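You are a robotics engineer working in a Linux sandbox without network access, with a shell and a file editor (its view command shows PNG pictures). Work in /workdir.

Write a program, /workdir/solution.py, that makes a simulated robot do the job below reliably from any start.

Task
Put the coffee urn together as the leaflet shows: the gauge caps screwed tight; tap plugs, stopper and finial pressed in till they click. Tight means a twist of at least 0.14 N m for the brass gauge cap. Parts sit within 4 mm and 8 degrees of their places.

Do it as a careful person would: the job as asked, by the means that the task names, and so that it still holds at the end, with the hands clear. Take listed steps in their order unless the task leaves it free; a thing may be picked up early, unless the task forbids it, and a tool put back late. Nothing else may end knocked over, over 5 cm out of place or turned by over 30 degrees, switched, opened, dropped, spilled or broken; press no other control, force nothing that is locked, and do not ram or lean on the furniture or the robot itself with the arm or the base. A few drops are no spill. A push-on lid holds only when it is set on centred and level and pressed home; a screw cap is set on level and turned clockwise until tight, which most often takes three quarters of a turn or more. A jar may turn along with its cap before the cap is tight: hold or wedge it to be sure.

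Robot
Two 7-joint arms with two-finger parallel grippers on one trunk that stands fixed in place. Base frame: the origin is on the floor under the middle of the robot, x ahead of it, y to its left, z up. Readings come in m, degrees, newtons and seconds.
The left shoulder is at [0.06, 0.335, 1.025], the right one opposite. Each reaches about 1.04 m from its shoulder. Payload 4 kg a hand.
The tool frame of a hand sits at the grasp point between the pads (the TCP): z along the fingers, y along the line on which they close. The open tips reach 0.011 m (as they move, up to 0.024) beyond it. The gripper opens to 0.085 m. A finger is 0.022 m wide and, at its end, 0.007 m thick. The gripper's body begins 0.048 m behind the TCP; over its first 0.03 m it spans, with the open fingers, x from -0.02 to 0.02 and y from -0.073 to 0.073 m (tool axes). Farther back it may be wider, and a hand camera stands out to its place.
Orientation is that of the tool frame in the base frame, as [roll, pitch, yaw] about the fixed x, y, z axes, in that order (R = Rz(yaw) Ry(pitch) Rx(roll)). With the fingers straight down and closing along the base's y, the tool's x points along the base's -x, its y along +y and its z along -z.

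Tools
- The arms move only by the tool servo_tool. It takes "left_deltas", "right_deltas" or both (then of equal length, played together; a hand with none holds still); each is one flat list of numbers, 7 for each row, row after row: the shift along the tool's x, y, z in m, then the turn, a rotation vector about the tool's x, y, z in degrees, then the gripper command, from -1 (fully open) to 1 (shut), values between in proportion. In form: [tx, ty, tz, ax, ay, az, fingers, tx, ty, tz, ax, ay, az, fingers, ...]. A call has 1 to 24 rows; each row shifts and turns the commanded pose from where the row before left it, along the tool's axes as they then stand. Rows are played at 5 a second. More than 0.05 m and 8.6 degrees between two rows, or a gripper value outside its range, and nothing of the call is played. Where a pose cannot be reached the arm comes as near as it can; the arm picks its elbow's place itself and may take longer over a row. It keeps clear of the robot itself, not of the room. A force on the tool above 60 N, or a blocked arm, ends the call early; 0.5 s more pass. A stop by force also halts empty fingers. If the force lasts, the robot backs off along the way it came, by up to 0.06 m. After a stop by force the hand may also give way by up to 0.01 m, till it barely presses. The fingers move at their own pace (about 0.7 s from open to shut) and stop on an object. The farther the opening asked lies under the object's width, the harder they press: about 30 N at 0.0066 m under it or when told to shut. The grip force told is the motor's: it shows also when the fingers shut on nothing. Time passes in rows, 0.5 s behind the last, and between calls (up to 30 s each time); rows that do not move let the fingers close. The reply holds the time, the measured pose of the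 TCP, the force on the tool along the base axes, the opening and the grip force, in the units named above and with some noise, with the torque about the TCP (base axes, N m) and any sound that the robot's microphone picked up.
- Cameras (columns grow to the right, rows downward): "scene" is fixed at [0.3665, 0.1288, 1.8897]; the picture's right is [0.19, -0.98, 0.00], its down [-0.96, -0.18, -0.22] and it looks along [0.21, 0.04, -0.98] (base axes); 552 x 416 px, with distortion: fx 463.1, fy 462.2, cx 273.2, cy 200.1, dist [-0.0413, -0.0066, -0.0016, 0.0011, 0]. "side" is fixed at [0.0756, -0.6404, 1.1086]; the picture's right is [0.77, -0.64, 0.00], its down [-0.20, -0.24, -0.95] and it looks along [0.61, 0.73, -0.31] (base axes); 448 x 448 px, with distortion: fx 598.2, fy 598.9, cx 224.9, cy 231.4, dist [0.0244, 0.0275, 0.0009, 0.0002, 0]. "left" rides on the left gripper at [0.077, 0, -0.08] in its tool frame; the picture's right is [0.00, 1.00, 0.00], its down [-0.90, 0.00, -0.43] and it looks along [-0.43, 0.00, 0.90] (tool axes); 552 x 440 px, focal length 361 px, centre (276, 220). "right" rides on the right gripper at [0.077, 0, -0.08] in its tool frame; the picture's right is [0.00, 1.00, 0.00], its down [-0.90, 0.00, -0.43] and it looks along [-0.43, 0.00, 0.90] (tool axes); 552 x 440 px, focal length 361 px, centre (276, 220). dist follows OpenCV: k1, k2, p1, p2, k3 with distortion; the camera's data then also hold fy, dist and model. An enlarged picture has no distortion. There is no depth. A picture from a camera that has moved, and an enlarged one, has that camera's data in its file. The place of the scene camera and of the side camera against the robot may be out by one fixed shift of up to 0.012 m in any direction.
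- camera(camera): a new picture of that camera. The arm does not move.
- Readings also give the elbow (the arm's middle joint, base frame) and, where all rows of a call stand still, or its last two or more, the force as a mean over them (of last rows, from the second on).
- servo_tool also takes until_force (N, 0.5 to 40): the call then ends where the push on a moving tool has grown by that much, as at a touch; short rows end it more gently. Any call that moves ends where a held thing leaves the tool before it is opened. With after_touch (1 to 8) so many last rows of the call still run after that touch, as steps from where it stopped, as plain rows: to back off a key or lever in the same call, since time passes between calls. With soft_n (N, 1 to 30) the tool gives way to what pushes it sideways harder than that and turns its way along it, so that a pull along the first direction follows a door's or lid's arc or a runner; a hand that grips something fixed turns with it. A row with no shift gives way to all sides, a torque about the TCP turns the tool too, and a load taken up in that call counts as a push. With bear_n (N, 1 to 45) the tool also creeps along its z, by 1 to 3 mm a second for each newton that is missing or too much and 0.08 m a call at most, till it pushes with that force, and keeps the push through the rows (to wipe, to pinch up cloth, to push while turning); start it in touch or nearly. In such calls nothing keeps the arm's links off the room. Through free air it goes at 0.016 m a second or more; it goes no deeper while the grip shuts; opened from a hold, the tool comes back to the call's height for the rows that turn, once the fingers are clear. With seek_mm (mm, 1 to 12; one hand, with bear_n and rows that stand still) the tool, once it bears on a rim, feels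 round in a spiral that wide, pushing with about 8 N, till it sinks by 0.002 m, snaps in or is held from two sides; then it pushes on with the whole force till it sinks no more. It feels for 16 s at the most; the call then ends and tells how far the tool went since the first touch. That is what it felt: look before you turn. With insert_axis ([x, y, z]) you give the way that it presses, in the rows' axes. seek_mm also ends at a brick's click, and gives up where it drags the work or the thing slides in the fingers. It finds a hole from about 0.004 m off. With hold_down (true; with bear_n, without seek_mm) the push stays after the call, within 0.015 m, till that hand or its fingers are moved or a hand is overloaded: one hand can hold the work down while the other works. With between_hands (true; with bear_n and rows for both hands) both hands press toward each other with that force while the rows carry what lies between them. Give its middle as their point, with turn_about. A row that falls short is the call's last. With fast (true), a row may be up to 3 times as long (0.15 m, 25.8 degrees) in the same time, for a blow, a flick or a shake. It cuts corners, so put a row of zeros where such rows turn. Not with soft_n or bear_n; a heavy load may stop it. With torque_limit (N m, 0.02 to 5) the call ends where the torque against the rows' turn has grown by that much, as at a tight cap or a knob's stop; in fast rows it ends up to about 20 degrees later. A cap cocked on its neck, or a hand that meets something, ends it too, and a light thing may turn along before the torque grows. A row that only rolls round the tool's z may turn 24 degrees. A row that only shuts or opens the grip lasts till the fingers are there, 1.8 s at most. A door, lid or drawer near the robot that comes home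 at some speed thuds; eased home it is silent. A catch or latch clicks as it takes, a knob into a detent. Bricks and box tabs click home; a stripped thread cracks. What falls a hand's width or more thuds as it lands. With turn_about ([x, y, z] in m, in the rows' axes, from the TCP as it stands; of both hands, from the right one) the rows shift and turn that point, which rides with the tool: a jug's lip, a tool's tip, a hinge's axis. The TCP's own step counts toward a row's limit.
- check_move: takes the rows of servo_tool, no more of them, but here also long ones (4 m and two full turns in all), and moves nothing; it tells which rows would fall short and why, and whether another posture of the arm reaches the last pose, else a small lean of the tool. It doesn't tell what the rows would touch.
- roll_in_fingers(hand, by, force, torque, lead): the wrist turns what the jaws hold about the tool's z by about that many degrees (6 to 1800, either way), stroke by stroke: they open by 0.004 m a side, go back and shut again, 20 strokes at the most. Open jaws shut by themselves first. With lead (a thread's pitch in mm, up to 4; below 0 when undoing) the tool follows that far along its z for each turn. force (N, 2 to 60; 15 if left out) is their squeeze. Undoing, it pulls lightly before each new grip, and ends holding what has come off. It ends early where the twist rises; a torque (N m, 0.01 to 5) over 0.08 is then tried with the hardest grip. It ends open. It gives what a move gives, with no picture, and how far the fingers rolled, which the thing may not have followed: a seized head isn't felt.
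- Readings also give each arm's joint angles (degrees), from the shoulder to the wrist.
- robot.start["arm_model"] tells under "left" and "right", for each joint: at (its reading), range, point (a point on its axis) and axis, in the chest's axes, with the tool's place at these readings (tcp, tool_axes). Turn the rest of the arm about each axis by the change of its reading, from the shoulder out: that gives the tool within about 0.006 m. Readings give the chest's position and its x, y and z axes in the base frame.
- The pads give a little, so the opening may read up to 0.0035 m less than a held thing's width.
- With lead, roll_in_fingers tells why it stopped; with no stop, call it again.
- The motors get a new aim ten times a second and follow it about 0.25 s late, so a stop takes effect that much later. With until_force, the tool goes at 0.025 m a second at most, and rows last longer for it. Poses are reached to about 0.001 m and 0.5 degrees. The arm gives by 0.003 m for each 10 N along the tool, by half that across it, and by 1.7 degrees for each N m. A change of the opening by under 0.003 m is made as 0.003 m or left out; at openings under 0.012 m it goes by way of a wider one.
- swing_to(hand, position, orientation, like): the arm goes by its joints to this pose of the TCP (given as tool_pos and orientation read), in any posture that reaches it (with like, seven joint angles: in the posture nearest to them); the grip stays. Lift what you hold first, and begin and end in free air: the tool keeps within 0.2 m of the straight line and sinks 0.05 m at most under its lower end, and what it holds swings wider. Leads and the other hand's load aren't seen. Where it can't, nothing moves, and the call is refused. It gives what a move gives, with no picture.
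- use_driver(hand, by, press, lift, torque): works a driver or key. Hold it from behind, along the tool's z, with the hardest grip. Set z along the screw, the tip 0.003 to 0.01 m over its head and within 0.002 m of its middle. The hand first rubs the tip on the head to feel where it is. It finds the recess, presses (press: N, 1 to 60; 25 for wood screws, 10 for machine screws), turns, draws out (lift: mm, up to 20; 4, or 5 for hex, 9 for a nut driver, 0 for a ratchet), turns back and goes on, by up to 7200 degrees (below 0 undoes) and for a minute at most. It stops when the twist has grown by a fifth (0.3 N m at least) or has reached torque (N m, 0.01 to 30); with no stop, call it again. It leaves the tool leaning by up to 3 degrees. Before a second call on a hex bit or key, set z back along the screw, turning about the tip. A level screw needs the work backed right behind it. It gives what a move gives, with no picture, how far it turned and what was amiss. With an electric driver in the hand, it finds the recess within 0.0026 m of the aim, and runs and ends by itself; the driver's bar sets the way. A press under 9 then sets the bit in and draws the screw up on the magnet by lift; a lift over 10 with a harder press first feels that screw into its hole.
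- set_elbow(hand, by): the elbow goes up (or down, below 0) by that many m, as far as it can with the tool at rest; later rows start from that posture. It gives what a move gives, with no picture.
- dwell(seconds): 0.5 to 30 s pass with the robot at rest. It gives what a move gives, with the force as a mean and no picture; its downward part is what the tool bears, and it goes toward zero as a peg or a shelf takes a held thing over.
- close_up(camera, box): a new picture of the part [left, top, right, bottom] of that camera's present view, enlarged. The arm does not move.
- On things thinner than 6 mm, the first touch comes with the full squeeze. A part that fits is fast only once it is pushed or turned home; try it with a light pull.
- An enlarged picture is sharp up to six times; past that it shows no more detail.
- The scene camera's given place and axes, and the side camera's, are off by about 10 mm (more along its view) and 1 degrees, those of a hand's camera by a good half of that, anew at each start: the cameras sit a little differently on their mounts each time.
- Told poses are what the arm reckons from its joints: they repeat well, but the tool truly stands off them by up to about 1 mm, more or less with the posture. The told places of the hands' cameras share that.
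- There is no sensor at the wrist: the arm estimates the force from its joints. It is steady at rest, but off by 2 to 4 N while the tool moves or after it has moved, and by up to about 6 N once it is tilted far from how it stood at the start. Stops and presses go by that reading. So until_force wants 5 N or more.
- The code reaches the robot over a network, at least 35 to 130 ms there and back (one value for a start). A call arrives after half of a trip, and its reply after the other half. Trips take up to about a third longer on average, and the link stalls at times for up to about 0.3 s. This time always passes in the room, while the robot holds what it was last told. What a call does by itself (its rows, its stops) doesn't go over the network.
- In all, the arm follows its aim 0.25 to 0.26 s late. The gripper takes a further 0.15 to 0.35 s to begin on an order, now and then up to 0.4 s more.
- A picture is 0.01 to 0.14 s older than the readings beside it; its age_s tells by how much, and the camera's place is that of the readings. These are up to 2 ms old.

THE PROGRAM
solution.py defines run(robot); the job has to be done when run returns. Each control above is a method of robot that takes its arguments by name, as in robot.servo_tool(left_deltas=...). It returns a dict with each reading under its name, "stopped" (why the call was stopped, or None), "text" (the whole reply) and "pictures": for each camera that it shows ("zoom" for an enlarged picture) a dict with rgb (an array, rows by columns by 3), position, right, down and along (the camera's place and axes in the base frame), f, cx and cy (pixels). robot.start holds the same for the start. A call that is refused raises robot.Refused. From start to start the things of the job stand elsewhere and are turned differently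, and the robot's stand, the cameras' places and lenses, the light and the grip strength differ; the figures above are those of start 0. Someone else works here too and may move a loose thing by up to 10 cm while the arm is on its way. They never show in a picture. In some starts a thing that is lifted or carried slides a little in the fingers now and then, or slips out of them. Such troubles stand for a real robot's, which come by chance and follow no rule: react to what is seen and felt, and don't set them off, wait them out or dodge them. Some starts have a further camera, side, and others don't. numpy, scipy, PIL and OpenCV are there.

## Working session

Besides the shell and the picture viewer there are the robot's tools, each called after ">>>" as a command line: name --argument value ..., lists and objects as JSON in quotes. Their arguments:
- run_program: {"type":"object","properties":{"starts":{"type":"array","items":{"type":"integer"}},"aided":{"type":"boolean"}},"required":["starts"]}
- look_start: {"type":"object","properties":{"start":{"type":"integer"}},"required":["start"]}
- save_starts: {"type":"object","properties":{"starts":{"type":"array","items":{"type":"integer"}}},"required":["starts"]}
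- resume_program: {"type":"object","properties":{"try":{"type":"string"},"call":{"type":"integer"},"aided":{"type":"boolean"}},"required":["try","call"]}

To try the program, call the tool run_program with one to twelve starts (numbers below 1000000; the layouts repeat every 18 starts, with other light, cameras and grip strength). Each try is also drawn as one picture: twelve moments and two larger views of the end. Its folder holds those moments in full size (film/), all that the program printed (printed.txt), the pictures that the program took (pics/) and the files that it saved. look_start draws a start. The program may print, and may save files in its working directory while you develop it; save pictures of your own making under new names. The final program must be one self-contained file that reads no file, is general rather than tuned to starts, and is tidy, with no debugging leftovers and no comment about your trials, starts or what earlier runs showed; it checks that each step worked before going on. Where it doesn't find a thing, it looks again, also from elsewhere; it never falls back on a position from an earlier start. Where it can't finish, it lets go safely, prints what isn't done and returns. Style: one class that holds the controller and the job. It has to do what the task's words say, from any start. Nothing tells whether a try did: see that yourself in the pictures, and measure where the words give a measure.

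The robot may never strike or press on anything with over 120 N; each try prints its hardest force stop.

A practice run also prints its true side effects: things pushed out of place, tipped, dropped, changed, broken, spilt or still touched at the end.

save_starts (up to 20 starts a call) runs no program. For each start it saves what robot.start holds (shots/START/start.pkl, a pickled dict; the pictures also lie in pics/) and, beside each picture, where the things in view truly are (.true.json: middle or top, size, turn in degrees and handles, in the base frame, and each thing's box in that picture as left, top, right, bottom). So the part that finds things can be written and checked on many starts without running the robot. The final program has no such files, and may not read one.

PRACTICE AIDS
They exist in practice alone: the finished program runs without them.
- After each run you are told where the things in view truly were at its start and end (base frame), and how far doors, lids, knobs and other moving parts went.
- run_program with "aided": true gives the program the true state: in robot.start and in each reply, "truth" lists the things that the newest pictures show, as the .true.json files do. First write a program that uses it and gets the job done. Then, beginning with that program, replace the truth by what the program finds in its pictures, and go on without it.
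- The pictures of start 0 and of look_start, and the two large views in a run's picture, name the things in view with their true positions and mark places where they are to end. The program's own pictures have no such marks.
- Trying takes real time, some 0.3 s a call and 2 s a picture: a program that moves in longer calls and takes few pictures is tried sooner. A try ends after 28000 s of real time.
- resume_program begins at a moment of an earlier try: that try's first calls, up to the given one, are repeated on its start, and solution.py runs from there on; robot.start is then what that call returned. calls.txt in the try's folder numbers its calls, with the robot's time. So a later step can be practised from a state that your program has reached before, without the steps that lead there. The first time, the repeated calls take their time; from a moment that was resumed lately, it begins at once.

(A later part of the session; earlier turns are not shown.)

```bash
cd /workdir; cat src/d_robot.py
```

```text
class UrnBuilder:
    """Drives both arms and puts the coffee urn together."""

    def __init__(self, robot):
        self.robot = robot
        self.state = robot.start
        self.fingers = {hand: 85.0 for hand in SIDES}
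        self.mounts = {hand: inverse(self.tool(hand)) @ self.told_camera(robot.start['pictures'][hand])
                       for hand in SIDES}
        self.aims = {hand: None for hand in SIDES}
        self.whites = {}
        self.table = TABLE.z
        self.things = []
        self.last_seen = dict.fromkeys(SHAPES, MIDDLE)
        self.fallen = set()
        self.held = None
        self.awkward = []

    # ------------------------------------------------------------ arms

    def call(self, control, **arguments):
        try:
            reply = getattr(self.robot, control)(**arguments)
        except self.robot.Refused as refusal:
            raise RuntimeError(f'{control} was refused: {refusal}') from refusal
        if 'left_tool_pos' in reply:
            self.state = reply
        return reply

    def tool(self, hand):
        axes = Rotation.from_euler('xyz', self.state[f'{hand}_orientation'], degrees=True).as_matrix()
        return pose_of(1000 * np.array(self.state[f'{hand}_tool_pos']), axes)

    def width(self, hand):
        return 1000 * self.state[f'{hand}_width']

    def grips_something(self, hand):
        """Whether the fingers bear on a thing that keeps them from the opening asked."""
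        if self.fingers[hand] == 0:
            return self.width(hand) > 1.2
        return self.state[f'{hand}_gripper_force'] > 1.2

    def origin(self, hand):
        """Where the next rows begin: at the tool, or at its last aim if something holds it back from there."""
        return self.tool(hand) if self.aims[hand] is None else self.aims[hand]

    def rows(self, hand, poses):
        """One row of servo_tool for each pose."""
        rows = []
        for start, end in zip([self.origin(hand), *poses], poses):
            step = inverse(start) @ end
            turn = Rotation.from_matrix(step[:3, :3]).as_rotvec(degrees=True)
            rows.append([*step[:3, 3] / 1000, *turn, np.clip(1 - self.fingers[hand] / 42.5, -1, 1)])
        return np.array(rows)

    def move(self, hand, *goals, step=35.0, **options):
        """Goes straight from goal to goal, with a short rest at each; gives the last reply."""
        poses = []
        for start, goal in zip([self.origin(hand), *goals], goals):
            poses += between(start, goal, step) + [goal]
        rows = self.rows(hand, poses)
        for first in range(0, len(rows), 24):
            reply = self.call('servo_tool', **{f'{hand}_deltas': rows[first:first + 24].ravel().tolist()}, **options)
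            if reply['stopped']:
                break
        held_back = 'until_force' in options and gap_between(self.tool(hand), goals[-1])[0] > 2.2
        self.aims[hand] = goals[-1] if held_back and not reply['stopped'] and 'out of reach' not in reply['text'] else None
        self.trace(hand, goals[-1], reply)  #DEV
        return reply

    def go(self, hand, *goals, **options):
        """A move through free air that has to arrive."""
        reply = self.move(hand, *goals, **options)
        if not reply['stopped'] and gap_between(self.tool(hand), goals[-1])[0] > 3:
            self.call('dwell', seconds=1.0)
            self.aims[hand] = None
        distance, angle = gap_between(self.tool(hand), goals[-1])
        if reply['stopped'] or distance > 6 or angle > 3:
            raise RuntimeError(f'the {hand} hand did not get where it should: {reply["stopped"] or "out of reach"}')

    def ease_off(self, hand):
        """Takes the aim back to where something holds the tool."""
        if self.aims[hand] is not None:
            self.move(hand, self.tool(hand), step=8)

    def feel_for_hole(self, hand):
        """Bears down lightly and feels round in a spiral till the tool sinks."""
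        self.aims[hand] = None
        rows = self.rows(hand, [self.tool(hand)] * 2)
        reply = self.call('servo_tool', **{f'{hand}_deltas': rows.ravel().tolist()}, bear_n=9, seek_mm=3,
                          insert_axis=(-UP @ self.tool(hand)[:3, :3]).tolist())
        self.trace(hand, None, reply, 'bear')  #DEV
        return reply

    def set_fingers(self, hand, width):
        self.fingers[hand] = width
        row = self.rows(hand, [self.tool(hand)])[0]
        reply = self.call('servo_tool', **{f'{hand}_deltas': [0.0] * 6 + [float(row[6])]})
        self.trace(hand, None, reply)  #DEV
        return reply

    def swing(self, hand, pose, like=EASY_POSTURE):
        angles = Rotation.from_matrix(pose[:3, :3]).as_euler('xyz', degrees=True)
        self.call('swing_to', hand=hand, position=(pose[:3, 3] / 1000).tolist(), orientation=angles.tolist(), like=like)
        self.aims[hand] = None
        self.trace(hand, pose, self.state, 'swing')  #DEV

    def overhead(self, hand, pose):
        """The pose raised above everything on the table."""
        return self.within_reach(hand, shifted(pose, UP * max(FREE_HEIGHT - pose[2, 3], 0)))

    def within_reach(self, hand, pose):
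        """The pose, drawn in level toward the shoulder as far as the arm's length asks."""
        wrist = apply(pose, (0, 0, -310)) - SHOULDERS[hand]
        room = np.sqrt(max(705 ** 2 - wrist[2] ** 2, 1)) / np.hypot(*wrist[:2])
        return shifted(pose, wrist * (1, 1, 0) * min(room - 1, 0))

    def park(self, hand):
        """Takes the hand out of the way and unwinds its arm."""
        if self.tool(hand)[2, 3] < FREE_HEIGHT - 15:
            self.move(hand, self.overhead(hand, self.tool(hand)))
        self.swing(hand, pose_of((470, 70 + 340 * SIDES[hand], FREE_HEIGHT), hand_axes(0, 25)))

    # ------------------------------------------------------------ keeping clear

    def obstacles(self, *without):
        return [(SHAPES[thing.kind], thing.pose) for thing in self.things
                if not any(thing is other for other in (*without, self.held))]

    def gaps(self, points, poses, obstacles, within):
        """Distances from points that ride with the tool through these poses to each solid near them."""
        points = np.vstack([apply(pose, points) for pose in poses])
        points = points[points[:, 2] < self.table + 340]
        gaps = [gap for form, pose in obstacles for gap in gaps_to(form, apply(inverse(pose), points), within)]
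        over_table = points[:, 2].min(initial=np.inf) - self.table - 0.5
        return np.array(gaps + [within if over_table > 0 else over_table])

    def strain(self, hand, poses):
        """A cost for poses near the ends of the arm's reach, turned far from its line, or like some that failed."""
        cost = 0.0
        for pose in poses:
            wrist, tcp = apply(pose, [(0, 0, -310), (0, 0, 0)]) - SHOULDERS[hand]
            span, facing = np.linalg.norm(wrist), np.cross(pose[:3, 1], -UP)
            aside = np.degrees(np.arctan2(np.cross(tcp, facing)[2], tcp[:2] @ facing[:2]))
            if not 285 < span < 712 or abs(aside) > 160:
                return np.inf
            cost = max(cost, (aside / 35) ** 2 + max(span - 660, 350 - span, 0) / 12)
        failures = [gap_between(poses[-1], pose) for other, pose in self.awkward if other == hand]
        return cost + 15 * sum(distance < 80 and angle < 20 for distance, angle in failures)

    def way_to(self, hand, goal):
        """Poses that lead to the goal over the things in the way, no higher than needed."""
        start, points = self.tool(hand), hand_skin(round(max(self.width(hand), self.fingers[hand])))
        if self.held:
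            points = np.r_[points, apply(self.held.in_hand, skin_of(self.held.kind))]
        for height in np.arange(min(start[2, 3], goal[2, 3]), FREE_HEIGHT + 200, 25):
            ends = [self.within_reach(hand, shifted(pose, UP * max(height - pose[2, 3], 0))) for pose in (start, goal)]
            if self.gaps(points, [ends[0], *between(*ends, 25)], self.obstacles(), 25).min() > 20:
                break
        return [pose for pose, end in zip(ends, (start, goal)) if gap_between(pose, end)[0] > 1] + [goal]

    def travel(self, hand, goal):
        """Brings the hand to the goal, in another posture of the arm if the present one does not get there."""
        other = 'left' if hand == 'right' else 'right'
        if (self.tool(other)[1, 3] - 70) * SIDES[other] < 300 or self.tool(other)[2, 3] < FREE_HEIGHT - 50:
            self.park(other)
        self.awkward.append((hand, goal))
        for attempt in range(3):
            if attempt == 1:
                self.park(hand)
            if attempt == 2:
                self.swing(hand, self.overhead(hand, goal))
            goals = self.way_to(hand, goal)
            if self.can_follow(hand, goals):
                self.awkward.pop()
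                return self.go(hand, *goals)
        raise RuntimeError(f'the {hand} arm cannot reach its goal')

    def can_follow(self, hand, goals):
        reply = self.call('check_move', **{f'{hand}_deltas': self.rows(hand, goals).ravel().tolist()})
        if 'every row' not in reply['text']: self.note('check', reply['text'])  #DEV
        return 'every row is in reach' in reply['text']

    # ------------------------------------------------------------ looking

    @staticmethod
    def told_camera(picture):
        left, _, right = np.linalg.svd(np.array([picture['right'], picture['down'], picture['along']]).T)
        return pose_of(1000 * np.array(picture['position']), left @ right)

    def look(self, hand, box=None):
        """A picture of the hand's camera, or of a box of its view, ready for fitting shapes."""
        if box is None:
            picture = self.call('camera', camera=hand)['pictures'][hand]
        else:
            picture = self.call('close_up', camera=hand, box=box)['pictures']['zoom']
        rgb = np.asarray(picture['rgb'])
        if hand not in self.whites:
            values = rgb.reshape(-1, 3).astype(np.float32)
            light = values.mean(1)
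            plain = (np.ptp(values, axis=1) < 0.3 * light) & (light > np.percentile(light, 40))
            self.whites[hand] = np.median(values[plain], 0)
        view = SimpleNamespace(hand=hand, f=picture['f'], centre=np.array([picture['cx'], picture['cy']]),
                               tool=self.tool(hand), mount=self.mounts[hand], gripper=gripper_shape(self.width(hand))[0],
                               **developed(rgb, self.whites[hand]))
        self.keep(view)  #DEV
        return view

    def look_closer(self, view, points):
        """An enlarged picture of the part of the view in which these points lie."""
        places = pixels(view, np.eye(4), points)
        size = np.array(view.rgb.shape[1::-1])
        half = size / 2 * np.clip(((np.ptp(places, axis=0) + 24) / size).max(), 0.25, 1)
        middle = np.clip((places.min(0) + places.max(0)) / 2, half, size - half)
        return self.look(view.hand, [int(edge) for edge in (*middle - half, *middle + half)])

    def look_from(self, hand, pose):
        self.fingers[hand] = self.fingers[hand] if self.held else 85.0
        self.travel(hand, pose)
        return self.look(hand)

    def stance(self, hand, eye, heading, tilt):
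        """The tool's pose that puts the camera at the eye point."""
        axes = hand_axes(heading, tilt)
        return self.within_reach(hand, pose_of(eye - axes @ self.mounts[hand][:3, 3], axes))

    def viewpoints(self, hand):
        return [self.stance(hand, (x, MIDDLE + y * SIDES[hand], self.table + z), heading * SIDES[hand], tilt)
                for x, y, z, heading, tilt in VIEWPOINTS]

    def overview(self, hand, number=0):
        """A picture of the hand's half of the table; each number is another viewpoint."""
        return self.look_from(hand, self.viewpoints(hand)[number])

    def view_of_urn(self, hand, aside, tilt):
        """A near picture of the urn, from so many degrees off the arm's line to it."""
        middle = apply(self.one_of('urn').pose, (-50, 0, 150))
        heading = np.degrees(np.arctan2(*(middle - SHOULDERS[hand])[1::-1])) + aside * SIDES[hand]
        eye = middle - 270 * hand_axes(heading, tilt) @ self.mounts[hand][:3, 2]
        return self.look_from(hand, self.stance(hand, eye, heading, tilt))

    def calibrate_camera(self, hand):
        """Finds how the camera sits on its mount, first by the fingers, then by the urn seen from three sides."""
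        view = self.overview(hand, 1)
        self.mounts[hand] = view.mount = inverse(find_fingers(view, self.width(hand))) @ view.tool @ view.mount
        if self.one_of('urn') is None:
            self.things.append(SimpleNamespace(kind='urn', seated=True, pose=self.find_urn(view)))
        urn = self.one_of('urn')
        views = [self.view_of_urn(hand, aside, tilt) for aside, tilt in ((-55, 35), (0, 42), (50, 38))]
        for depths in ((-6, -3, 0, 3, 6), (0,)):
            urns = [max((self.settle(view, urn, shifted(urn.pose, UP * depth), 5) for depth in depths),
                        key=lambda fit: fit[1]) for view in views]
            fingers = [(view, find_fingers(view, self.width(hand))) for view in views]
            self.mounts[hand], urn.pose, error = calibrate(views, [fit[0] for fit in urns], fingers)
            self.note('calibrated', hand, [fit[1] for fit in urns], error, urn.pose[:3, 3], yaw_of(urn.pose))  #DEV
            for view in views:
                view.mount = self.mounts[hand]
        self.table = urn.pose[2, 3]
        if error > 1.2:
            raise RuntimeError(f'the {hand} camera does not see the urn clearly')

    def one_of(self, kind):
        return next((thing for thing in self.things if thing.kind == kind), None)

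    def find_urn(self, view):
        """The urn's pose, wherever it stands in the view."""
        anchors = [upright(x, y, self.table, yaw) for x in range(600, 861, 65) for y in range(-85, 306, 65)
                   for yaw in range(-40, 41, 8)]
        urn = self.one_of('urn') or SimpleNamespace(kind='urn')
        fits = [self.settle(view, urn, shifted(pose, UP * depth), 8)
                for _, pose in scan(view, URN, anchors, grid((33, 33, 0), 5), 5)[:4] for depth in (-6, 0, 6)]
        pose, quality = max(fits, key=lambda fit: fit[1])
        self.note('urn', pose[:3, 3], quality)  #DEV
        if quality < 0.3:
            raise RuntimeError('the urn is not to be seen')
        return pose

    def in_front_of(self, view, thing):
        """All that may hide a thing in the view."""
        load = [(SHAPES[self.held.kind], view.tool @ self.held.in_hand)] if self.held else []
        return self.obstacles(thing) + load

    def settle(self, view, thing, pose, reach, pivot=None, by_colour=True):
        """The pose of a thing at rest that lies within reach of a guess, and how well the picture bears it out."""
        bearing, others = pose_of(rotation=pose[:3, :3]), self.in_front_of(view, thing)
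        form = warped(SHAPES[thing.kind], bearing)
        if not by_colour:
            form = altered(form, spots=form.spots[:0])
        if thing.kind == 'urn':
            turn, middle, spreads = 0.4 * reach * (reach > 3), (-50, 0, 170), [2, 2, 1, 0.3, 0.3, 0.5]
        else:
            turn, middle = min(reach * swing_of(thing.kind, pose), 12), middle_of(thing.kind)
            spreads = [2, 2, 0.4, 0, 0, turn]
        pivot = apply(bearing, middle if pivot is None else pivot)
        level = home_in(view, form, pose_of(pose[:3, 3]), (reach, reach, 0), max(reach / 5, 0.8), (0, 0, turn),
                        others, pivot)
        level = refine([view], form, level, spreads, others, pivot)
        quality = likeness(view, form, level, others)
        self.mark(view, SHAPES[thing.kind], level @ bearing, others, quality)  #DEV
        return level @ bearing, quality

    def follow(self, view, thing, reach):
        """A loose thing's pose near where it was, and its likeness; zero if it fits better farther off."""
        pose, quality = self.settle(view, thing, thing.pose, reach)
        if quality < 1.4 * SURE[thing.kind] and thing.kind in WIDE:
            for _, far in scan(view, SHAPES[thing.kind], [pose], grid((100, 100, 0), 3), 3, self.obstacles(thing)):
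                if gap_between(far, pose)[0] > 5 and self.settle(view, thing, far, 4)[1] > quality + 0.08:
                    return pose, 0.0
        return pose, quality

    def candidates(self, view, kind):
        """Likely poses of a loose thing that stands upright in its hole or on the table, the best first."""
        form, rack = SHAPES[kind], self.one_of('rack')
        if kind in RACK_FEET:
            anchors = [rack.pose @ upright(0, y, RACK_FEET[kind]) for y, owner in RACK_HOLES.items()
                       if rack and owner == kind]
            return scan(view, form, anchors, grid((1, 1, 0), 1), 1.5, self.obstacles())
        tiles = np.array([(x + 30, y + 30, self.table) for x in range(*TABLE.x, 60) for y in range(*TABLE.y, 60)])
        places = pixels(view, np.eye(4), tiles)
        tiles = tiles[((places > -25) & (places < np.add(view.rgb.shape[1::-1], 25))).all(1)]
        step = 4.5 if kind in (*WIDE, 'rack') else 2.5
        anchors = [upright(*tile, yaw) for tile in tiles for yaw in (np.arange(-90, 90, 6.5) if kind in OBLONG else [0])]
        return scan(view, form, anchors, grid((32, 32, 0), step), step, peaks=2)

    def vacant(self, kind, pose):
        """Whether no known thing stands where a thing with this pose would."""
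        points = apply(pose, skin_of(kind))
        others = [thing for thing in self.things if not (thing.kind == 'rack' and kind in RACK_FEET)]
        return all(np.hypot(*(thing.pose - pose)[:2, 3]) > 10
                   and min(gaps_to(SHAPES[thing.kind], apply(inverse(thing.pose), points), 1), default=1) > -1.4
                   for thing in others if thing is not self.held)

    def missing(self, kind):
        return COUNTS[kind] - sum(thing.kind == kind for thing in self.things)

    def take_stock(self, view):
        """Forgets loose things that have left their places, and searches for the missing ones that have not fallen."""
        for thing in [thing for thing in self.things if not thing.seated and thing is not self.held]:
            if share_in_sight(view, SHAPES[thing.kind], thing.pose, self.obstacles(thing)) > 0.5:
                quality = self.follow(view, thing, 2)[1]
                if quality < 0.6 * SURE[thing.kind]:
                    quality = self.follow(self.look_closer(view, apply(thing.pose, skin_of(thing.kind))), thing, 3)[1]
                if quality < 0.6 * SURE[thing.kind]:
                    self.note('gone', thing.kind, quality)  #DEV
                    self.forget(thing)
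        for kind in [kind for kind in SURE if self.missing(kind) and kind not in self.fallen]:
            tried = []
            for score, pose in self.candidates(view, kind):
                if not self.missing(kind) or len(tried) > 5 or score < 0.08:
                    break
                if all(gap_between(pose, other)[0] > 8 for other in tried) and self.vacant(kind, pose):
                    tried.append(pose)
                    self.confirm(view, kind, pose)

    def confirm(self, view, kind, guess):
        """Enters a candidate among the known things if a closer look bears it out."""
        thing, reach = SimpleNamespace(kind=kind, seated=False), 1.6 if kind in RACK_FEET else 4.5
        pose, rough = self.settle(view, thing, guess, reach)
        if rough < 0.6 * SURE[kind] or share_in_sight(view, SHAPES[kind], pose, self.obstacles()) < 0.4:
            return
        close = self.look_closer(view, apply(pose, skin_of(kind)))
        thing.pose, quality = self.settle(close, thing, guess if kind in RACK_FEET else pose, reach)
        bars = [self.settle(close, SimpleNamespace(kind=rival), pose, reach)[1] + lead
                for rival, lead in RIVALS.get(kind, ())]
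        self.note('confirm', kind, thing.pose[:3, 3], rough, quality, bars, self.true(kind, thing.pose))  #DEV
        if quality > max([SURE[kind], *bars]):
            self.things.append(thing)

    def clues(self, view, kind):
        """Points at which the view shows something unknown that may be a part of this kind, the clearest first."""
        colour, radius, eye = SHAPES[kind].colour, radius_of(kind), eye_of(view)
        floor = np.stack(np.meshgrid(np.arange(*TABLE.x, 3.0), np.arange(*TABLE.y, 3.0), self.table), -1)[:, :, 0]
        signs = {'grey': np.linalg.norm(edge_field(view, 4), axis=2) - 0.3, 'green': view.tone[..., 3] - 0.06}
        cells = sample(signs.get(colour, colour_mask(view, colour) - 0.5), pixels(view, np.eye(4), floor)) > 0
        alike = [(form, pose) for form, pose in self.obstacles()
                 if colour in ('grey', 'black', form.colour) or (colour, form.colour) == ('brass', 'wood')]
        cells[cells] = ~screened(floor[cells], eye, [(view.gripper, view.tool), *alike], 3)
        weights, points = cv2.GaussianBlur(cells.astype(np.float32), (0, 0), radius / 6) * cells, []
        while len(points) < 5 and weights.max() > 0.015:
            spot = floor.reshape(-1, 3)[weights.argmax()]
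            weights[np.linalg.norm(floor - spot, axis=2) < radius + 15] = 0
            ray = np.linspace(spot, eye, 120)
            points.append(ray[min(screened(ray, eye, self.obstacles(), 0).sum() + int(min(radius, 25) / 5), 80)])
        return points

    def search_fallen(self, view, kind):
        """Searches for a part that may lie in any way: at the clues, where it seems to stand upright, and at its seat."""
        form, middle, radius = SHAPES[kind], middle_of(kind), radius_of(kind)
        poses = [pose for _, pose in self.candidates(view, kind)[:8] if self.vacant(kind, pose)][:1]
        poses += [shifted(self.one_of(base).pose @ seat, UP * 10) for part, base, seat in LEAFLET if part == kind]
        taken = [apply(thing.pose, middle) for thing in self.things if thing.kind == kind]
        step, reach, leads = search_step(kind), min(radius + 3, 36), []
        for point in [apply(pose, middle) for pose in poses] + self.clues(view, kind):
            if (all(np.linalg.norm(point - other) > reach * 0.7 + 6 for other in taken)
                    and share_in_sight(view, form, pose_of(point - middle)) > 0.3):
                taken.append(point)
                region = point + grid((1, 1, 1), 1) * (radius + 10)
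                close = self.look_closer(view, region)
                anchors = [pose_of(point - rotation @ middle, rotation) for rotation in orientations(kind)]
                guesses = scan(close, form, anchors, grid((reach, reach, 0), step), step)[:40]
                self.note('lead', kind, point, guesses and guesses[0][0], guesses and self.true(kind, guesses[0][1]))  #DEV
                if guesses and guesses[0][0] > 0.12:
                    leads.append(SimpleNamespace(close=close, region=region, guesses=guesses))
        for lead in sorted(leads, key=lambda lead: -lead.guesses[0][0])[:3]:
            if self.examine(view, kind, lead):
                break

    def examine(self, view, kind, lead):
        """Looks at a lead from a second viewpoint; enters the part among the known things if both views bear it out."""
        form, guess = SHAPES[kind], lead.guesses[0][1]

        def worth(stance):
            other = altered(view, tool=stance)
            rays = np.array([eye_of(view), eye_of(other)]) - guess[:3, 3]
            spread = np.linalg.norm(np.cross(*rays)) / np.linalg.norm(rays, axis=1).prod()
            return share_in_sight(other, form, guess, self.obstacles()) * min(spread, 0.4)

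        second = self.look_from(view.hand, max(self.viewpoints(view.hand), key=worth))
        views = lead.close, self.look_closer(second, lead.region)
        pose = fit_freely(views, kind, lead.guesses, self.table)
        qualities = [likeness(each, form, pose, self.obstacles()) for each in views]
        for each, quality in zip(views, qualities): self.mark(each, form, pose, self.obstacles(), quality)  #DEV
        pose = self.brought_to_rest(kind, pose, eye_of(view))
        self.note('examined', kind, apply(pose, middle_of(kind)), lean_of(pose), qualities, self.could_rest(kind, pose), self.true(kind, pose))  #DEV
        found = np.mean(qualities) > SURE_FALLEN and min(qualities) > 0.6 * SURE_FALLEN and self.could_rest(kind, pose)
        if found:
            self.things.append(SimpleNamespace(kind=kind, seated=False, pose=pose))
        return found

    def brought_to_rest(self, kind, pose, eye):
        """A measured pose, set right where it is near a lean at which the part rests, or near the table."""
        lean = min((0, *LEANS.get(kind, ())), key=lambda lean: abs(lean - lean_of(pose)))
        if abs(lean - lean_of(pose)) < 1 + np.degrees(1 / radius_of(kind)):
            axis = np.cross(UP, pose[:3, 2]) @ pose[:3, :3]
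            turn = axis / (np.linalg.norm(axis) + 1e-9) * (lean - lean_of(pose))
            pose = nudged(pose, np.r_[0, 0, 0, turn], middle_of(kind))
        height = apply(pose, skin_of(kind))[:, 2].min() - self.table
        sight = apply(pose, middle_of(kind)) - eye
        return shifted(pose, -sight / sight[2] * height) if -5 < height < 2.5 else pose

    def could_rest(self, kind, pose):
        """Whether a part with this pose would touch the table or a known thing, and lie inside of neither."""
        points = apply(pose, skin_of(kind))
        gaps = [points[:, 2].min() - self.table]
        for thing in self.things:
            gap = min(gaps_to(SHAPES[thing.kind], apply(inverse(thing.pose), points), 6), default=6)
            if thing.kind == kind and np.linalg.norm(apply(thing.pose, middle_of(kind)) - apply(pose, middle_of(kind))) < 8:
                return False
            gaps.append(max(gap, 0) if thing.kind == 'rack' and kind in RACK_FEET and lean_of(pose) < 25 else gap)
        return -5 < min(gaps) < 6

    def carry_along(self, base, pose):
        """Enters a thing's new pose; what sits on the urn goes along with it."""
        change = pose @ inverse(base.pose)
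        for thing in [thing for thing in self.things if thing.seated] if base.kind == 'urn' else [base]:
            thing.pose = change @ thing.pose

    def forget(self, thing, fallen=False):
        if fallen:
            self.fallen.add(thing.kind)
        self.last_seen[thing.kind] = thing.pose[1, 3]
        self.things = [other for other in self.things if other is not thing]
```

```bash
cd /workdir; cat src/e_job.py
```

```text
    # ------------------------------------------------------------ planning

    def cheapest(self, hand, part, grip, options, load=False):
        """The best of the options, once reach and room along each way from the part into free air are counted in."""
        for option in options:
            option.cost += self.strain(hand, option.way) if option.way[0][2, 2] < option.flattest else np.inf
        best, obstacles = SimpleNamespace(cost=np.inf), self.obstacles(part)
        for option in sorted(options, key=lambda option: option.cost):
            if option.cost >= best.cost:
                break
            way = option.way
            first, *later = [between(a, b, 12) for a, b in zip(way, way[1:])]
            later = sum(later, []) + [shifted(way[-1], UP * rise) for rise in range(30, 240, 30)]
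            gaps = np.r_[self.gaps(hand_skin(round(grip.width)), way[:1], obstacles, 7),
                         self.gaps(hand_skin(round(option.opening)), way[:1] + first + later, obstacles, 7)]
            if gaps.min() < (-2.5 if self.held else 0.3):
                continue
            carried = [shifted(pose, option.lift) @ inverse(grip.pose) for pose in later] if load else []
            if not load or self.gaps(skin_of(part.kind), carried, obstacles, 1).min() > -1:
                option.cost += (np.maximum(7 - gaps, 0) ** 2).sum() / 6
                best = min(best, option, key=lambda option: option.cost)
        return best

    def plan_pick(self, hand, part, grip):
        """The way from the grasp back into free air, with the opening and the part's pose that go with it."""
        how, options = HANDLING[part.kind], []
        for pose in spins(part.kind, part.pose):
            grasp = pose @ grip.pose
            off = how.lift * (pose[:3, 2] if part.kind in WIDE else UP)
            back = np.cross(grasp[:3, 1], UP)
            retreats = [(0, 0 * back), (3, 35 * back), (4, 70 * back)] + [(9, self.way_out(part.kind))] * (how.slide > 0)
            for cost, retreat in retreats if part.kind in WIDE or abs(grasp[2, 1]) < 0.1 else ():
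                way = [grasp, shifted(grasp, off), shifted(grasp, off + UP * 15 + retreat)]
                options += [SimpleNamespace(cost=cost + 2 * rank, way=way, opening=grip.width + spare, pose=pose,
                                            lift=how.lift * UP - off, flattest=-0.4)
                            for rank, spare in enumerate(how.spare)]
        return self.cheapest(hand, part, grip, options, load=True)

    def plan_place(self, hand, part, grip, base, seat):
        """The way from the seat back into free air, with the opening and the seat as turned for this hand."""
        how, options = HANDLING[part.kind], []
        for pose in spins(part.kind, seat):
            home = base.pose @ pose @ grip.pose
            way = [home, shifted(home, UP * (how.entry + 5))]
            way.append(shifted(way[-1], self.way_out(part.kind)))
            options.append(SimpleNamespace(cost=0, way=way, opening=grip.width + how.spare[-1], seat=pose, flattest=0.2))
        return self.cheapest(hand, part, grip, options)

    def plan_set_down(self, hand, part, grip):
        """The way up from the roomiest place on the hand's half of the table, with the part as upright as can be."""
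        spots = np.array([(x, MIDDLE + y * SIDES[hand]) for x in range(560, 721, 20) for y in range(140, 381, 20)])
        taken = np.vstack([apply(thing.pose, skin_of(thing.kind)[::3]) for thing in self.things if thing is not part])
        room = np.linalg.norm(spots[:, None] - taken[:, :2], axis=2).min(1)
        spot = spots[np.argmax(np.minimum(room, 110) - 0.02 * np.linalg.norm(spots - spots.mean(0), axis=1))]
        options = []
        for lean in (0, *LEANS.get(part.kind, ())):
            for yaw, spin in itertools.product(range(0, 360, 20), (0, 180) if lean else (0,)):
                down = upright(*spot, self.table, yaw) @ resting(part.kind, lean) @ upright(yaw=spin) @ grip.pose
                options.append(SimpleNamespace(cost=lean / 2, way=[down, shifted(down, UP * 40)], flattest=-0.4,
                                               opening=grip.width + HANDLING[part.kind].spare[-1]))
        return self.cheapest(hand, part, grip, options)

    def way_out(self, kind):
        """From just over a part's entry to where the way up is free."""
        slide = HANDLING[kind].slide
        return -slide * self.one_of('urn').pose[:3, 0] if slide else UP * 18

    def plan(self, kind, base, seat):
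        """Which loose part to take, with which hand and how: for its seat, or else for a better place on the table."""
        for final in (True, False):
            best = SimpleNamespace(cost=np.inf)
            for grip, part, hand in itertools.product(grips(kind, final), self.loose(kind), SIDES):
                if grip.cost >= best.cost or (part.pose[1, 3] - MIDDLE) * SIDES[hand] < -120:
                    continue
                plan = self.plan_pick(hand, part, grip)
                plan.cost += grip.cost
                if plan.cost < best.cost:
                    goal = self.plan_place(hand, part, grip, base, seat) if final else self.plan_set_down(hand, part, grip)
                    plan = altered(plan, cost=plan.cost + goal.cost, hand=hand, part=part, grip=grip, final=final)
                    best = min(best, plan, key=lambda plan: plan.cost)
            if best.cost < np.inf:
                return best
        for part in self.loose(kind):
            self.forget(part)
        raise RuntimeError(f'there is no room to take the {kind}')

    # ------------------------------------------------------------ taking a part

    def loose(self, kind):
        return [thing for thing in self.things if thing.kind == kind and not thing.seated]

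    def find(self, kind, attempt):
        """Makes sure that a loose part of this kind is known and still there, looking from more places if need be."""
        side = self.loose(kind)[0].pose[1, 3] if self.loose(kind) else self.last_seen[kind]
        hands = sorted(SIDES, key=lambda hand: -SIDES[hand] * (side - MIDDLE))
        numbers = np.roll(range(len(VIEWPOINTS)), -(attempt // 2))
        for some in (numbers[:2], numbers[2:]):
            for hand, number in itertools.product(hands, some):
                view = self.overview(hand, number)
                self.take_stock(view)
                if self.missing(kind) and (kind in self.fallen or not self.loose(kind)):
                    self.search_fallen(view, kind)
                if self.loose(kind):
                    return
        raise LookupError(f'the {kind} is nowhere to be seen')

    def pick(self, plan):
        """Takes a part as planned, after a last look at where it is."""
        hand, part, grip = plan.hand, plan.part, plan.grip
        self.note('pick', part.kind, hand, plan.cost, plan.opening, yaw_of(plan.pose), lean_of(grip.pose))  #DEV
        if lean_of(part.pose) > 10 or not plan.final: self.note('!', 'lean', lean_of(part.pose), 'final', plan.final, 'w', grip.width, 'world', 180 - lean_of(plan.way[0]))  #DEV
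        self.fingers[hand] = plan.opening
        self.travel(hand, plan.way[-1])
        view = self.look(hand)
        pose, quality = self.follow(view, part, 5)
        self.note('before', pose[:3, 3] - part.pose[:3, 3], quality, self.true(part.kind, pose))  #DEV
        if quality < 0.6 * SURE[part.kind]:
            part.pose, quality = self.follow(view, part, 16)
            if quality < 1.3 * SURE[part.kind]:
                self.forget(part)
            raise RuntimeError(f'the {part.kind} is not where it was')
        way, part.pose = [pose @ inverse(part.pose) @ step for step in plan.way], pose
        self.go(hand, way[1], step=15)
        self.move(hand, way[0], step=10, until_force=8)
        grasp = self.tool(hand)
        if gap_between(grasp, way[0])[0] < 3:
            self.set_fingers(hand, grip.squeeze)
        if not (self.grips_something(hand) and (grip.squeeze or abs(self.width(hand) - grip.width + 0.3) < 2.2)):
            self.set_fingers(hand, plan.opening)
            self.move(hand, *way[1:], step=12)
            self.awkward.append((hand, way[-1]))
            self.forget(part, fallen=True)
            raise RuntimeError(f'the fingers did not get round the {part.kind}')
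        part.in_hand = inverse(grasp) @ way[0] @ inverse(grip.pose)
        part.in_hand[1, 3] = inverse(grip.pose)[1, 3]
        part.hand, part.grip, part.final, self.held = hand, grip, plan.final, part
        lifted = [shifted(step, plan.lift) for step in way[1:]]
        if self.move(hand, *lifted, step=12)['stopped']:
            self.move(hand, lifted[-1], step=12, until_force=10)
        self.check_grip(self.look(hand))

    def check_grip(self, view):
        """Makes sure that the part is still in the fingers, and measures how it sits there."""
        part = self.held
        form, known = SHAPES[part.kind], view.tool @ part.in_hand
        if not self.grips_something(part.hand):
            part.pose, self.held = known, None
            self.forget(part, fallen=True)
            raise RuntimeError(f'the {part.kind} has slipped out of the fingers')
        if part.grip.squeeze:
            form = warped(form, np.diag([1, self.width(part.hand) / part.grip.width, 1, 1]))
        if part.final:
            pose, quality = fit_in_fingers(view, form, known, self.obstacles(), part.kind in WIDE)
            self.mark(view, SHAPES[part.kind], pose, self.obstacles(), quality)  #DEV
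            self.note('grip', quality, self.true(part.kind, pose))  #DEV
            if gap_between(known, pose)[0] > 2: self.note('slid', (inverse(known) @ pose)[:3, 3], gap_between(known, pose)[1])  #DEV
            if quality > 0.3:
                part.in_hand = inverse(view.tool) @ pose

    def set_down(self):
        """Sets the held part down on the table, to be searched for and taken anew."""
        part, hand = self.held, self.held.hand
        plan = self.plan_set_down(hand, part, altered(part.grip, pose=inverse(part.in_hand)))
        if plan.cost == np.inf:
            raise RuntimeError(f'there is no room to set the {part.kind} down')
        down, above = plan.way
        self.travel(hand, above)
        self.move(hand, shifted(down, UP * 12), shifted(down, -UP), step=8, until_force=6)
        self.ease_off(hand)
        self.set_fingers(hand, plan.opening)
        part.pose, self.held = down @ part.in_hand, None
        self.note('!', 'set down', lean_of(part.pose), 180 - lean_of(down), self.true(part.kind, part.pose))  #DEV
        self.forget(part, fallen=True)
        self.move(hand, above, step=12)

    # ------------------------------------------------------------ putting it in

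    def check_base(self, view, base, seat):
        """Measures anew the thing that a part goes on; what sits on the urn goes along with it."""
        if share_in_sight(view, SHAPES[base.kind], base.pose, self.in_front_of(view, base)) < 0.22:
            return
        pose, quality = self.settle(view, base, base.pose, 3, seat[:3, 3], by_colour=False)
        self.note('base', base.kind, apply(pose, seat[:3, 3]) - apply(base.pose, seat[:3, 3]), yaw_of(pose), quality)  #DEV
        if quality < 0.25:
            raise RuntimeError(f'the {base.kind} is not to be seen where it was')
        self.carry_along(base, pose)

    def place(self, base, seat):
        """Brings the held part into its seat on the base and lets it go."""
        part, hand, how = self.held, self.held.hand, HANDLING[self.held.kind]
        plan = self.plan_place(hand, part, altered(part.grip, pose=inverse(part.in_hand)), base, seat)
        if plan.cost == np.inf:
            part.final = False
            raise RuntimeError(f'there is no room to put the {part.kind} in as it is held')

        def above(height, aside=(0, 0, 0)):
            home = base.pose @ plan.seat
            home = upright(*home[:3, 3] - how.short * base.pose[:3, 0], yaw_of(home))
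            return shifted(home, UP * height + aside) @ inverse(part.in_hand)

        def look():
            view = self.look(hand)
            self.check_grip(view)
            self.check_base(view, base, plan.seat)

        self.note('place', plan.cost, yaw_of(plan.seat))  #DEV
        if part.kind == 'tray':
            self.check_base(self.view_of_urn(hand, 15, 40), base, plan.seat)
        self.travel(hand, plan.way[-1])
        look()
        try:
            if how.slide:
                self.go(hand, above(how.entry + 6, self.way_out(part.kind)), step=10)
            for aside in TRIES_ASIDE:
                self.move(hand, above(how.entry + 6, aside), step=10, until_force=10)
                look()
                self.go(hand, above(how.entry + 4, aside))
                if (self.slip_on if how.squeeze else self.insert)(part, above(0, aside)):
                    break
            else:
                part.final = False
                raise RuntimeError(f'the {part.kind} does not go into its seat')
            if how.short:
                self.move(hand, shifted(self.tool(hand), (how.short - 1) * base.pose[:3, 0]), step=2)
            self.set_fingers(hand, plan.opening)
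            if how.squeeze and self.sticks(part, above(0)):
                part.final = False
                raise RuntimeError(f'the {part.kind} got stuck on the end of the glass')
        except RuntimeError:
            self.leave(hand, part.kind, above(how.entry + 6)[2, 3] - self.tool(hand)[2, 3])
            raise
        part.pose, part.seated, self.held = base.pose @ plan.seat, True, None
        self.leave(hand, part.kind)

    def slip_on(self, seal, home):
        """Lets the squeezed seal round out on the end of the glass and slides it down from there."""
        how = HANDLING[seal.kind]
        self.move(seal.hand, shifted(home, UP * (how.entry + 0.5)), step=2)
        self.set_fingers(seal.hand, how.width - 2.2)
        self.move(seal.hand, shifted(home, UP * 0.5), step=1.5, until_force=25)
        self.ease_off(seal.hand)
        self.note('height', 0.0, self.true(seal.kind, self.tool(seal.hand) @ seal.in_hand))  #DEV
        return True

    def sticks(self, seal, home):
        """Feels whether a seal that was let go has stayed above its seat; if so, draws it off the glass."""
        hand, how = seal.hand, HANDLING[seal.kind]
        opening = self.fingers[hand]
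        self.move(hand, shifted(home, UP * 10), step=4)
        self.set_fingers(hand, 14.5)
        stuck = self.grips_something(hand) and self.width(hand) > 14
        self.note('!' if stuck else 'free', self.width(hand), self.true(seal.kind, home @ seal.in_hand))  #DEV
        self.set_fingers(hand, opening)
        if stuck:
            self.move(hand, shifted(home, UP * 5.5), step=4, until_force=8)
            self.set_fingers(hand, 15.5)
            self.move(hand, shifted(home, UP * (how.entry + 4)), step=5)
            self.set_fingers(hand, how.squeeze - 1)
        return stuck

    def insert(self, part, home):
        """Lowers the tool from just over the part's guides to its home pose; tells whether the part went in."""
        hand, how = part.hand, HANDLING[part.kind]

        def height():
            return self.tool(hand)[2, 3] - home[2, 3]

        for _ in range(3):
            levels = [level for level in (how.entry - 8, 17) if 2 < level < min(how.entry, height()) - 5]
            for level in levels + [-1.5]:
                if self.move(hand, shifted(home, UP * level), step=8, until_force=8)['stopped']:
                    break
            self.note('height', height(), self.true(part.kind, self.tool(hand) @ part.in_hand))  #DEV
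            before = height()
            if before < (7 if how.clicks else 3) or part.kind == 'tray' or part.kind == 'glass' and before > 85:
                break
            self.feel_for_hole(hand)
            if height() > before - 1.5:
                break
            home[:2, 3] = self.tool(hand)[:2, 3]
        # A part that has slid down or sagged in the fingers arrives early.
        done = height() < (3.5 if part.kind in WIDE and part.kind != 'tray' else min(how.entry - 1, 12))
        if done and how.clicks:
            done = any('snap' in self.move(hand, shifted(home, -UP * 28), step=4, until_force=force)['text']
                       for force in (22, 36))
        self.ease_off(hand)
        return done

    def leave(self, hand, kind, lift=24):
        """Draws the hand back from a part's seat."""
        lifted = shifted(self.tool(hand), UP * lift)
        self.move(hand, lifted, self.within_reach(hand, shifted(lifted, self.way_out(kind))), step=12)

    def inspect(self, hand, part):
        """The pose of a part near its seat as measured from two viewpoints, and how well they bear it out."""
        first = self.look(hand)
        pose, quality = self.settle(first, part, part.pose, 3)
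        raised = shifted(self.tool(hand), UP * 15)
        self.move(hand, raised, shifted(raised, 110 * np.cross(raised[:3, 1], UP)))
        second = self.look(hand)
        pose, support = triangulate(first, second, SHAPES[part.kind], pose, np.arange(-3, 13), self.obstacles(part))
        self.mark(second, SHAPES[part.kind], pose, self.obstacles(part), support)  #DEV
        self.note('seated', part.kind, pose[:3, 3] - part.pose[:3, 3], quality, support, self.true(part.kind, pose, True))  #DEV
        return pose, min(quality, support)

    def check_seat(self, part):
        """Makes sure that a part that was let go sits as it should; if not, it counts as loose again."""
        if part.kind == 'grid':
            view = self.look(part.hand)
            sits = tint(view, SHAPES['grid'], part.pose, np.zeros((1, 3)), self.obstacles(part))[0] > 0.7
        elif part.kind == 'tray':
            view, urn = self.view_of_urn(part.hand, 15, 40), self.one_of('urn')
            self.check_base(view, urn, inverse(urn.pose) @ part.pose)
            pose, quality = self.settle(view, part, part.pose, 10)
            distance, angle = gap_between(pose, part.pose)
            self.note('seated', part.kind, (inverse(urn.pose) @ pose)[:3, 3], quality, self.true(part.kind, pose, True))  #DEV
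            part.pose, sits = pose, quality > SURE['tray'] and distance < 3.3 and angle < 4
        else:
            pose, quality = self.inspect(part.hand, part)
            part.pose[:2, 3], sits = pose[:2, 3], quality > 0.15
        if not sits:
            self.forget(part, fallen=True)
            raise RuntimeError(f'the {part.kind} does not sit as it should')

    def roll(self, hand, degrees):
        """Turns a cap on its thread; gives the degrees rolled and whether the twist rose to the torque."""
        reply = self.call('roll_in_fingers', hand=hand, by=degrees, force=20, torque=CAP_TORQUE,
                          lead=np.sign(degrees) * CAP_PITCH)
        self.aims[hand] = None
        self.trace(hand, None, reply)  #DEV
        rolled = re.search(r'fingers rolled: -?([\d.]+)', reply['text'])
        return np.sign(degrees) * float(rolled[1] if rolled else 0), 'rose to the torque' in reply['text']

    def tighten(self, cap, attempt):
        """Screws a cap that rests on its neck down until the twist rises."""
        urn = self.one_of('urn')
        seat = min((upright(*at, 204 + tip_of(28)) for at in GAUGES),
                   key=lambda seat: gap_between(urn.pose @ seat, cap.pose)[0])

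        def above(height):
            return pose_of(apply(urn.pose @ seat, UP * height), hand_axes(0, 0))

        hand = min(SIDES, key=lambda hand: self.strain(hand, [above(40)]))
        if attempt:
            self.check_urn(hand)
        self.fingers[hand] = 40
        self.travel(hand, above(40))
        self.check_base(self.look(hand), urn, inverse(urn.pose) @ cap.pose)
        try:
            self.go(hand, above(20), step=15)
            self.go(hand, above(0), step=10, until_force=8)
            for _ in range(3):
                rolled, tight = self.roll(hand, 1500)
                cap.rolled += rolled
                if tight:
                    break
            if tight and cap.rolled < CAP_LEAST_TURN:
                self.roll(hand, -cap.rolled - 60)
                cap.rolled = 0
                raise RuntimeError('the cap sits cocked on its thread')
            if not tight:
                raise RuntimeError('the cap does not get tight')
        finally:
            self.set_fingers(hand, 42)
            self.leave(hand, 'cap')
        cap.pose = shifted(cap.pose, -UP * CAP_TRAVEL)

    # ------------------------------------------------------------ the job

    def check_urn(self, hand):
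        """Looks whether the urn still stands where it did, and finds it anew if not."""
        urn, view = self.one_of('urn'), self.overview(hand, 1)
        if self.settle(view, urn, urn.pose, 2)[1] < 0.4:
            self.carry_along(urn, self.find_urn(view))

    def put_in(self, kind, base, seat, attempt):
        """One attempt at a step of the leaflet, going on from wherever the last one ended."""
        if self.held is None:
            self.find(kind, attempt)
            self.pick(self.plan(kind, base, seat))
        else:
            self.check_grip(self.look(self.held.hand))
            if self.held.final:
                self.check_urn(self.held.hand)
        part = self.held
        if not part.final:
            self.set_down()
            raise RuntimeError(f'the {kind} has to be taken anew')
        self.place(base, seat)
        self.check_seat(part)
        return part

    def persist(self, attempts, step, *arguments):
        """Does a step, and tries again where it fails."""
        for attempt in range(attempts):
            try:
                return step(*arguments, attempt)
            except RuntimeError as trouble:
                if attempt == attempts - 1:
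                    raise
                print(f'Trying again: {trouble}.')

    def prepare(self, hand, attempt):
        self.park(hand)
        self.calibrate_camera(hand)
        self.take_stock(self.overview(hand))

    def assemble(self, steps):
        """Works through the steps, striking off each one that is done."""
        self.park('right')
        for hand in SIDES:
            self.persist(3, self.prepare, hand)
        while steps:
            kind, base, seat = steps[0]
            self.awkward = []
            part = self.persist(12, self.put_in, kind, self.one_of(base), seat)
            if kind == 'cap':
                part.rolled = 0
                self.persist(3, self.tighten, part)
            steps.pop(0)

    def withdraw(self, hand, attempt):
        """Sets down what the hand still holds and takes it clear."""
        if self.held and self.held.hand == hand and self.grips_something(hand):
            self.set_down()
        self.park(hand)

    def build(self):
        steps = list(LEAFLET)
        try:
            self.assemble(steps)
            print('The coffee urn is put together.')
        except Exception as trouble:
            if not isinstance(trouble, (RuntimeError, LookupError)) or isinstance(trouble, (KeyError, IndexError)): print(traceback.format_exc())  #DEV
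            print(f'Stopped: {trouble}. Not done: {", ".join(kind for kind, _, _ in steps)}.')
        for hand in SIDES:
            try:
                self.persist(3, self.withdraw, hand)
            except RuntimeError as trouble:
                print(f'The {hand} hand is not clear: {trouble}.')


def run(robot):
    UrnBuilder(robot).build()
```

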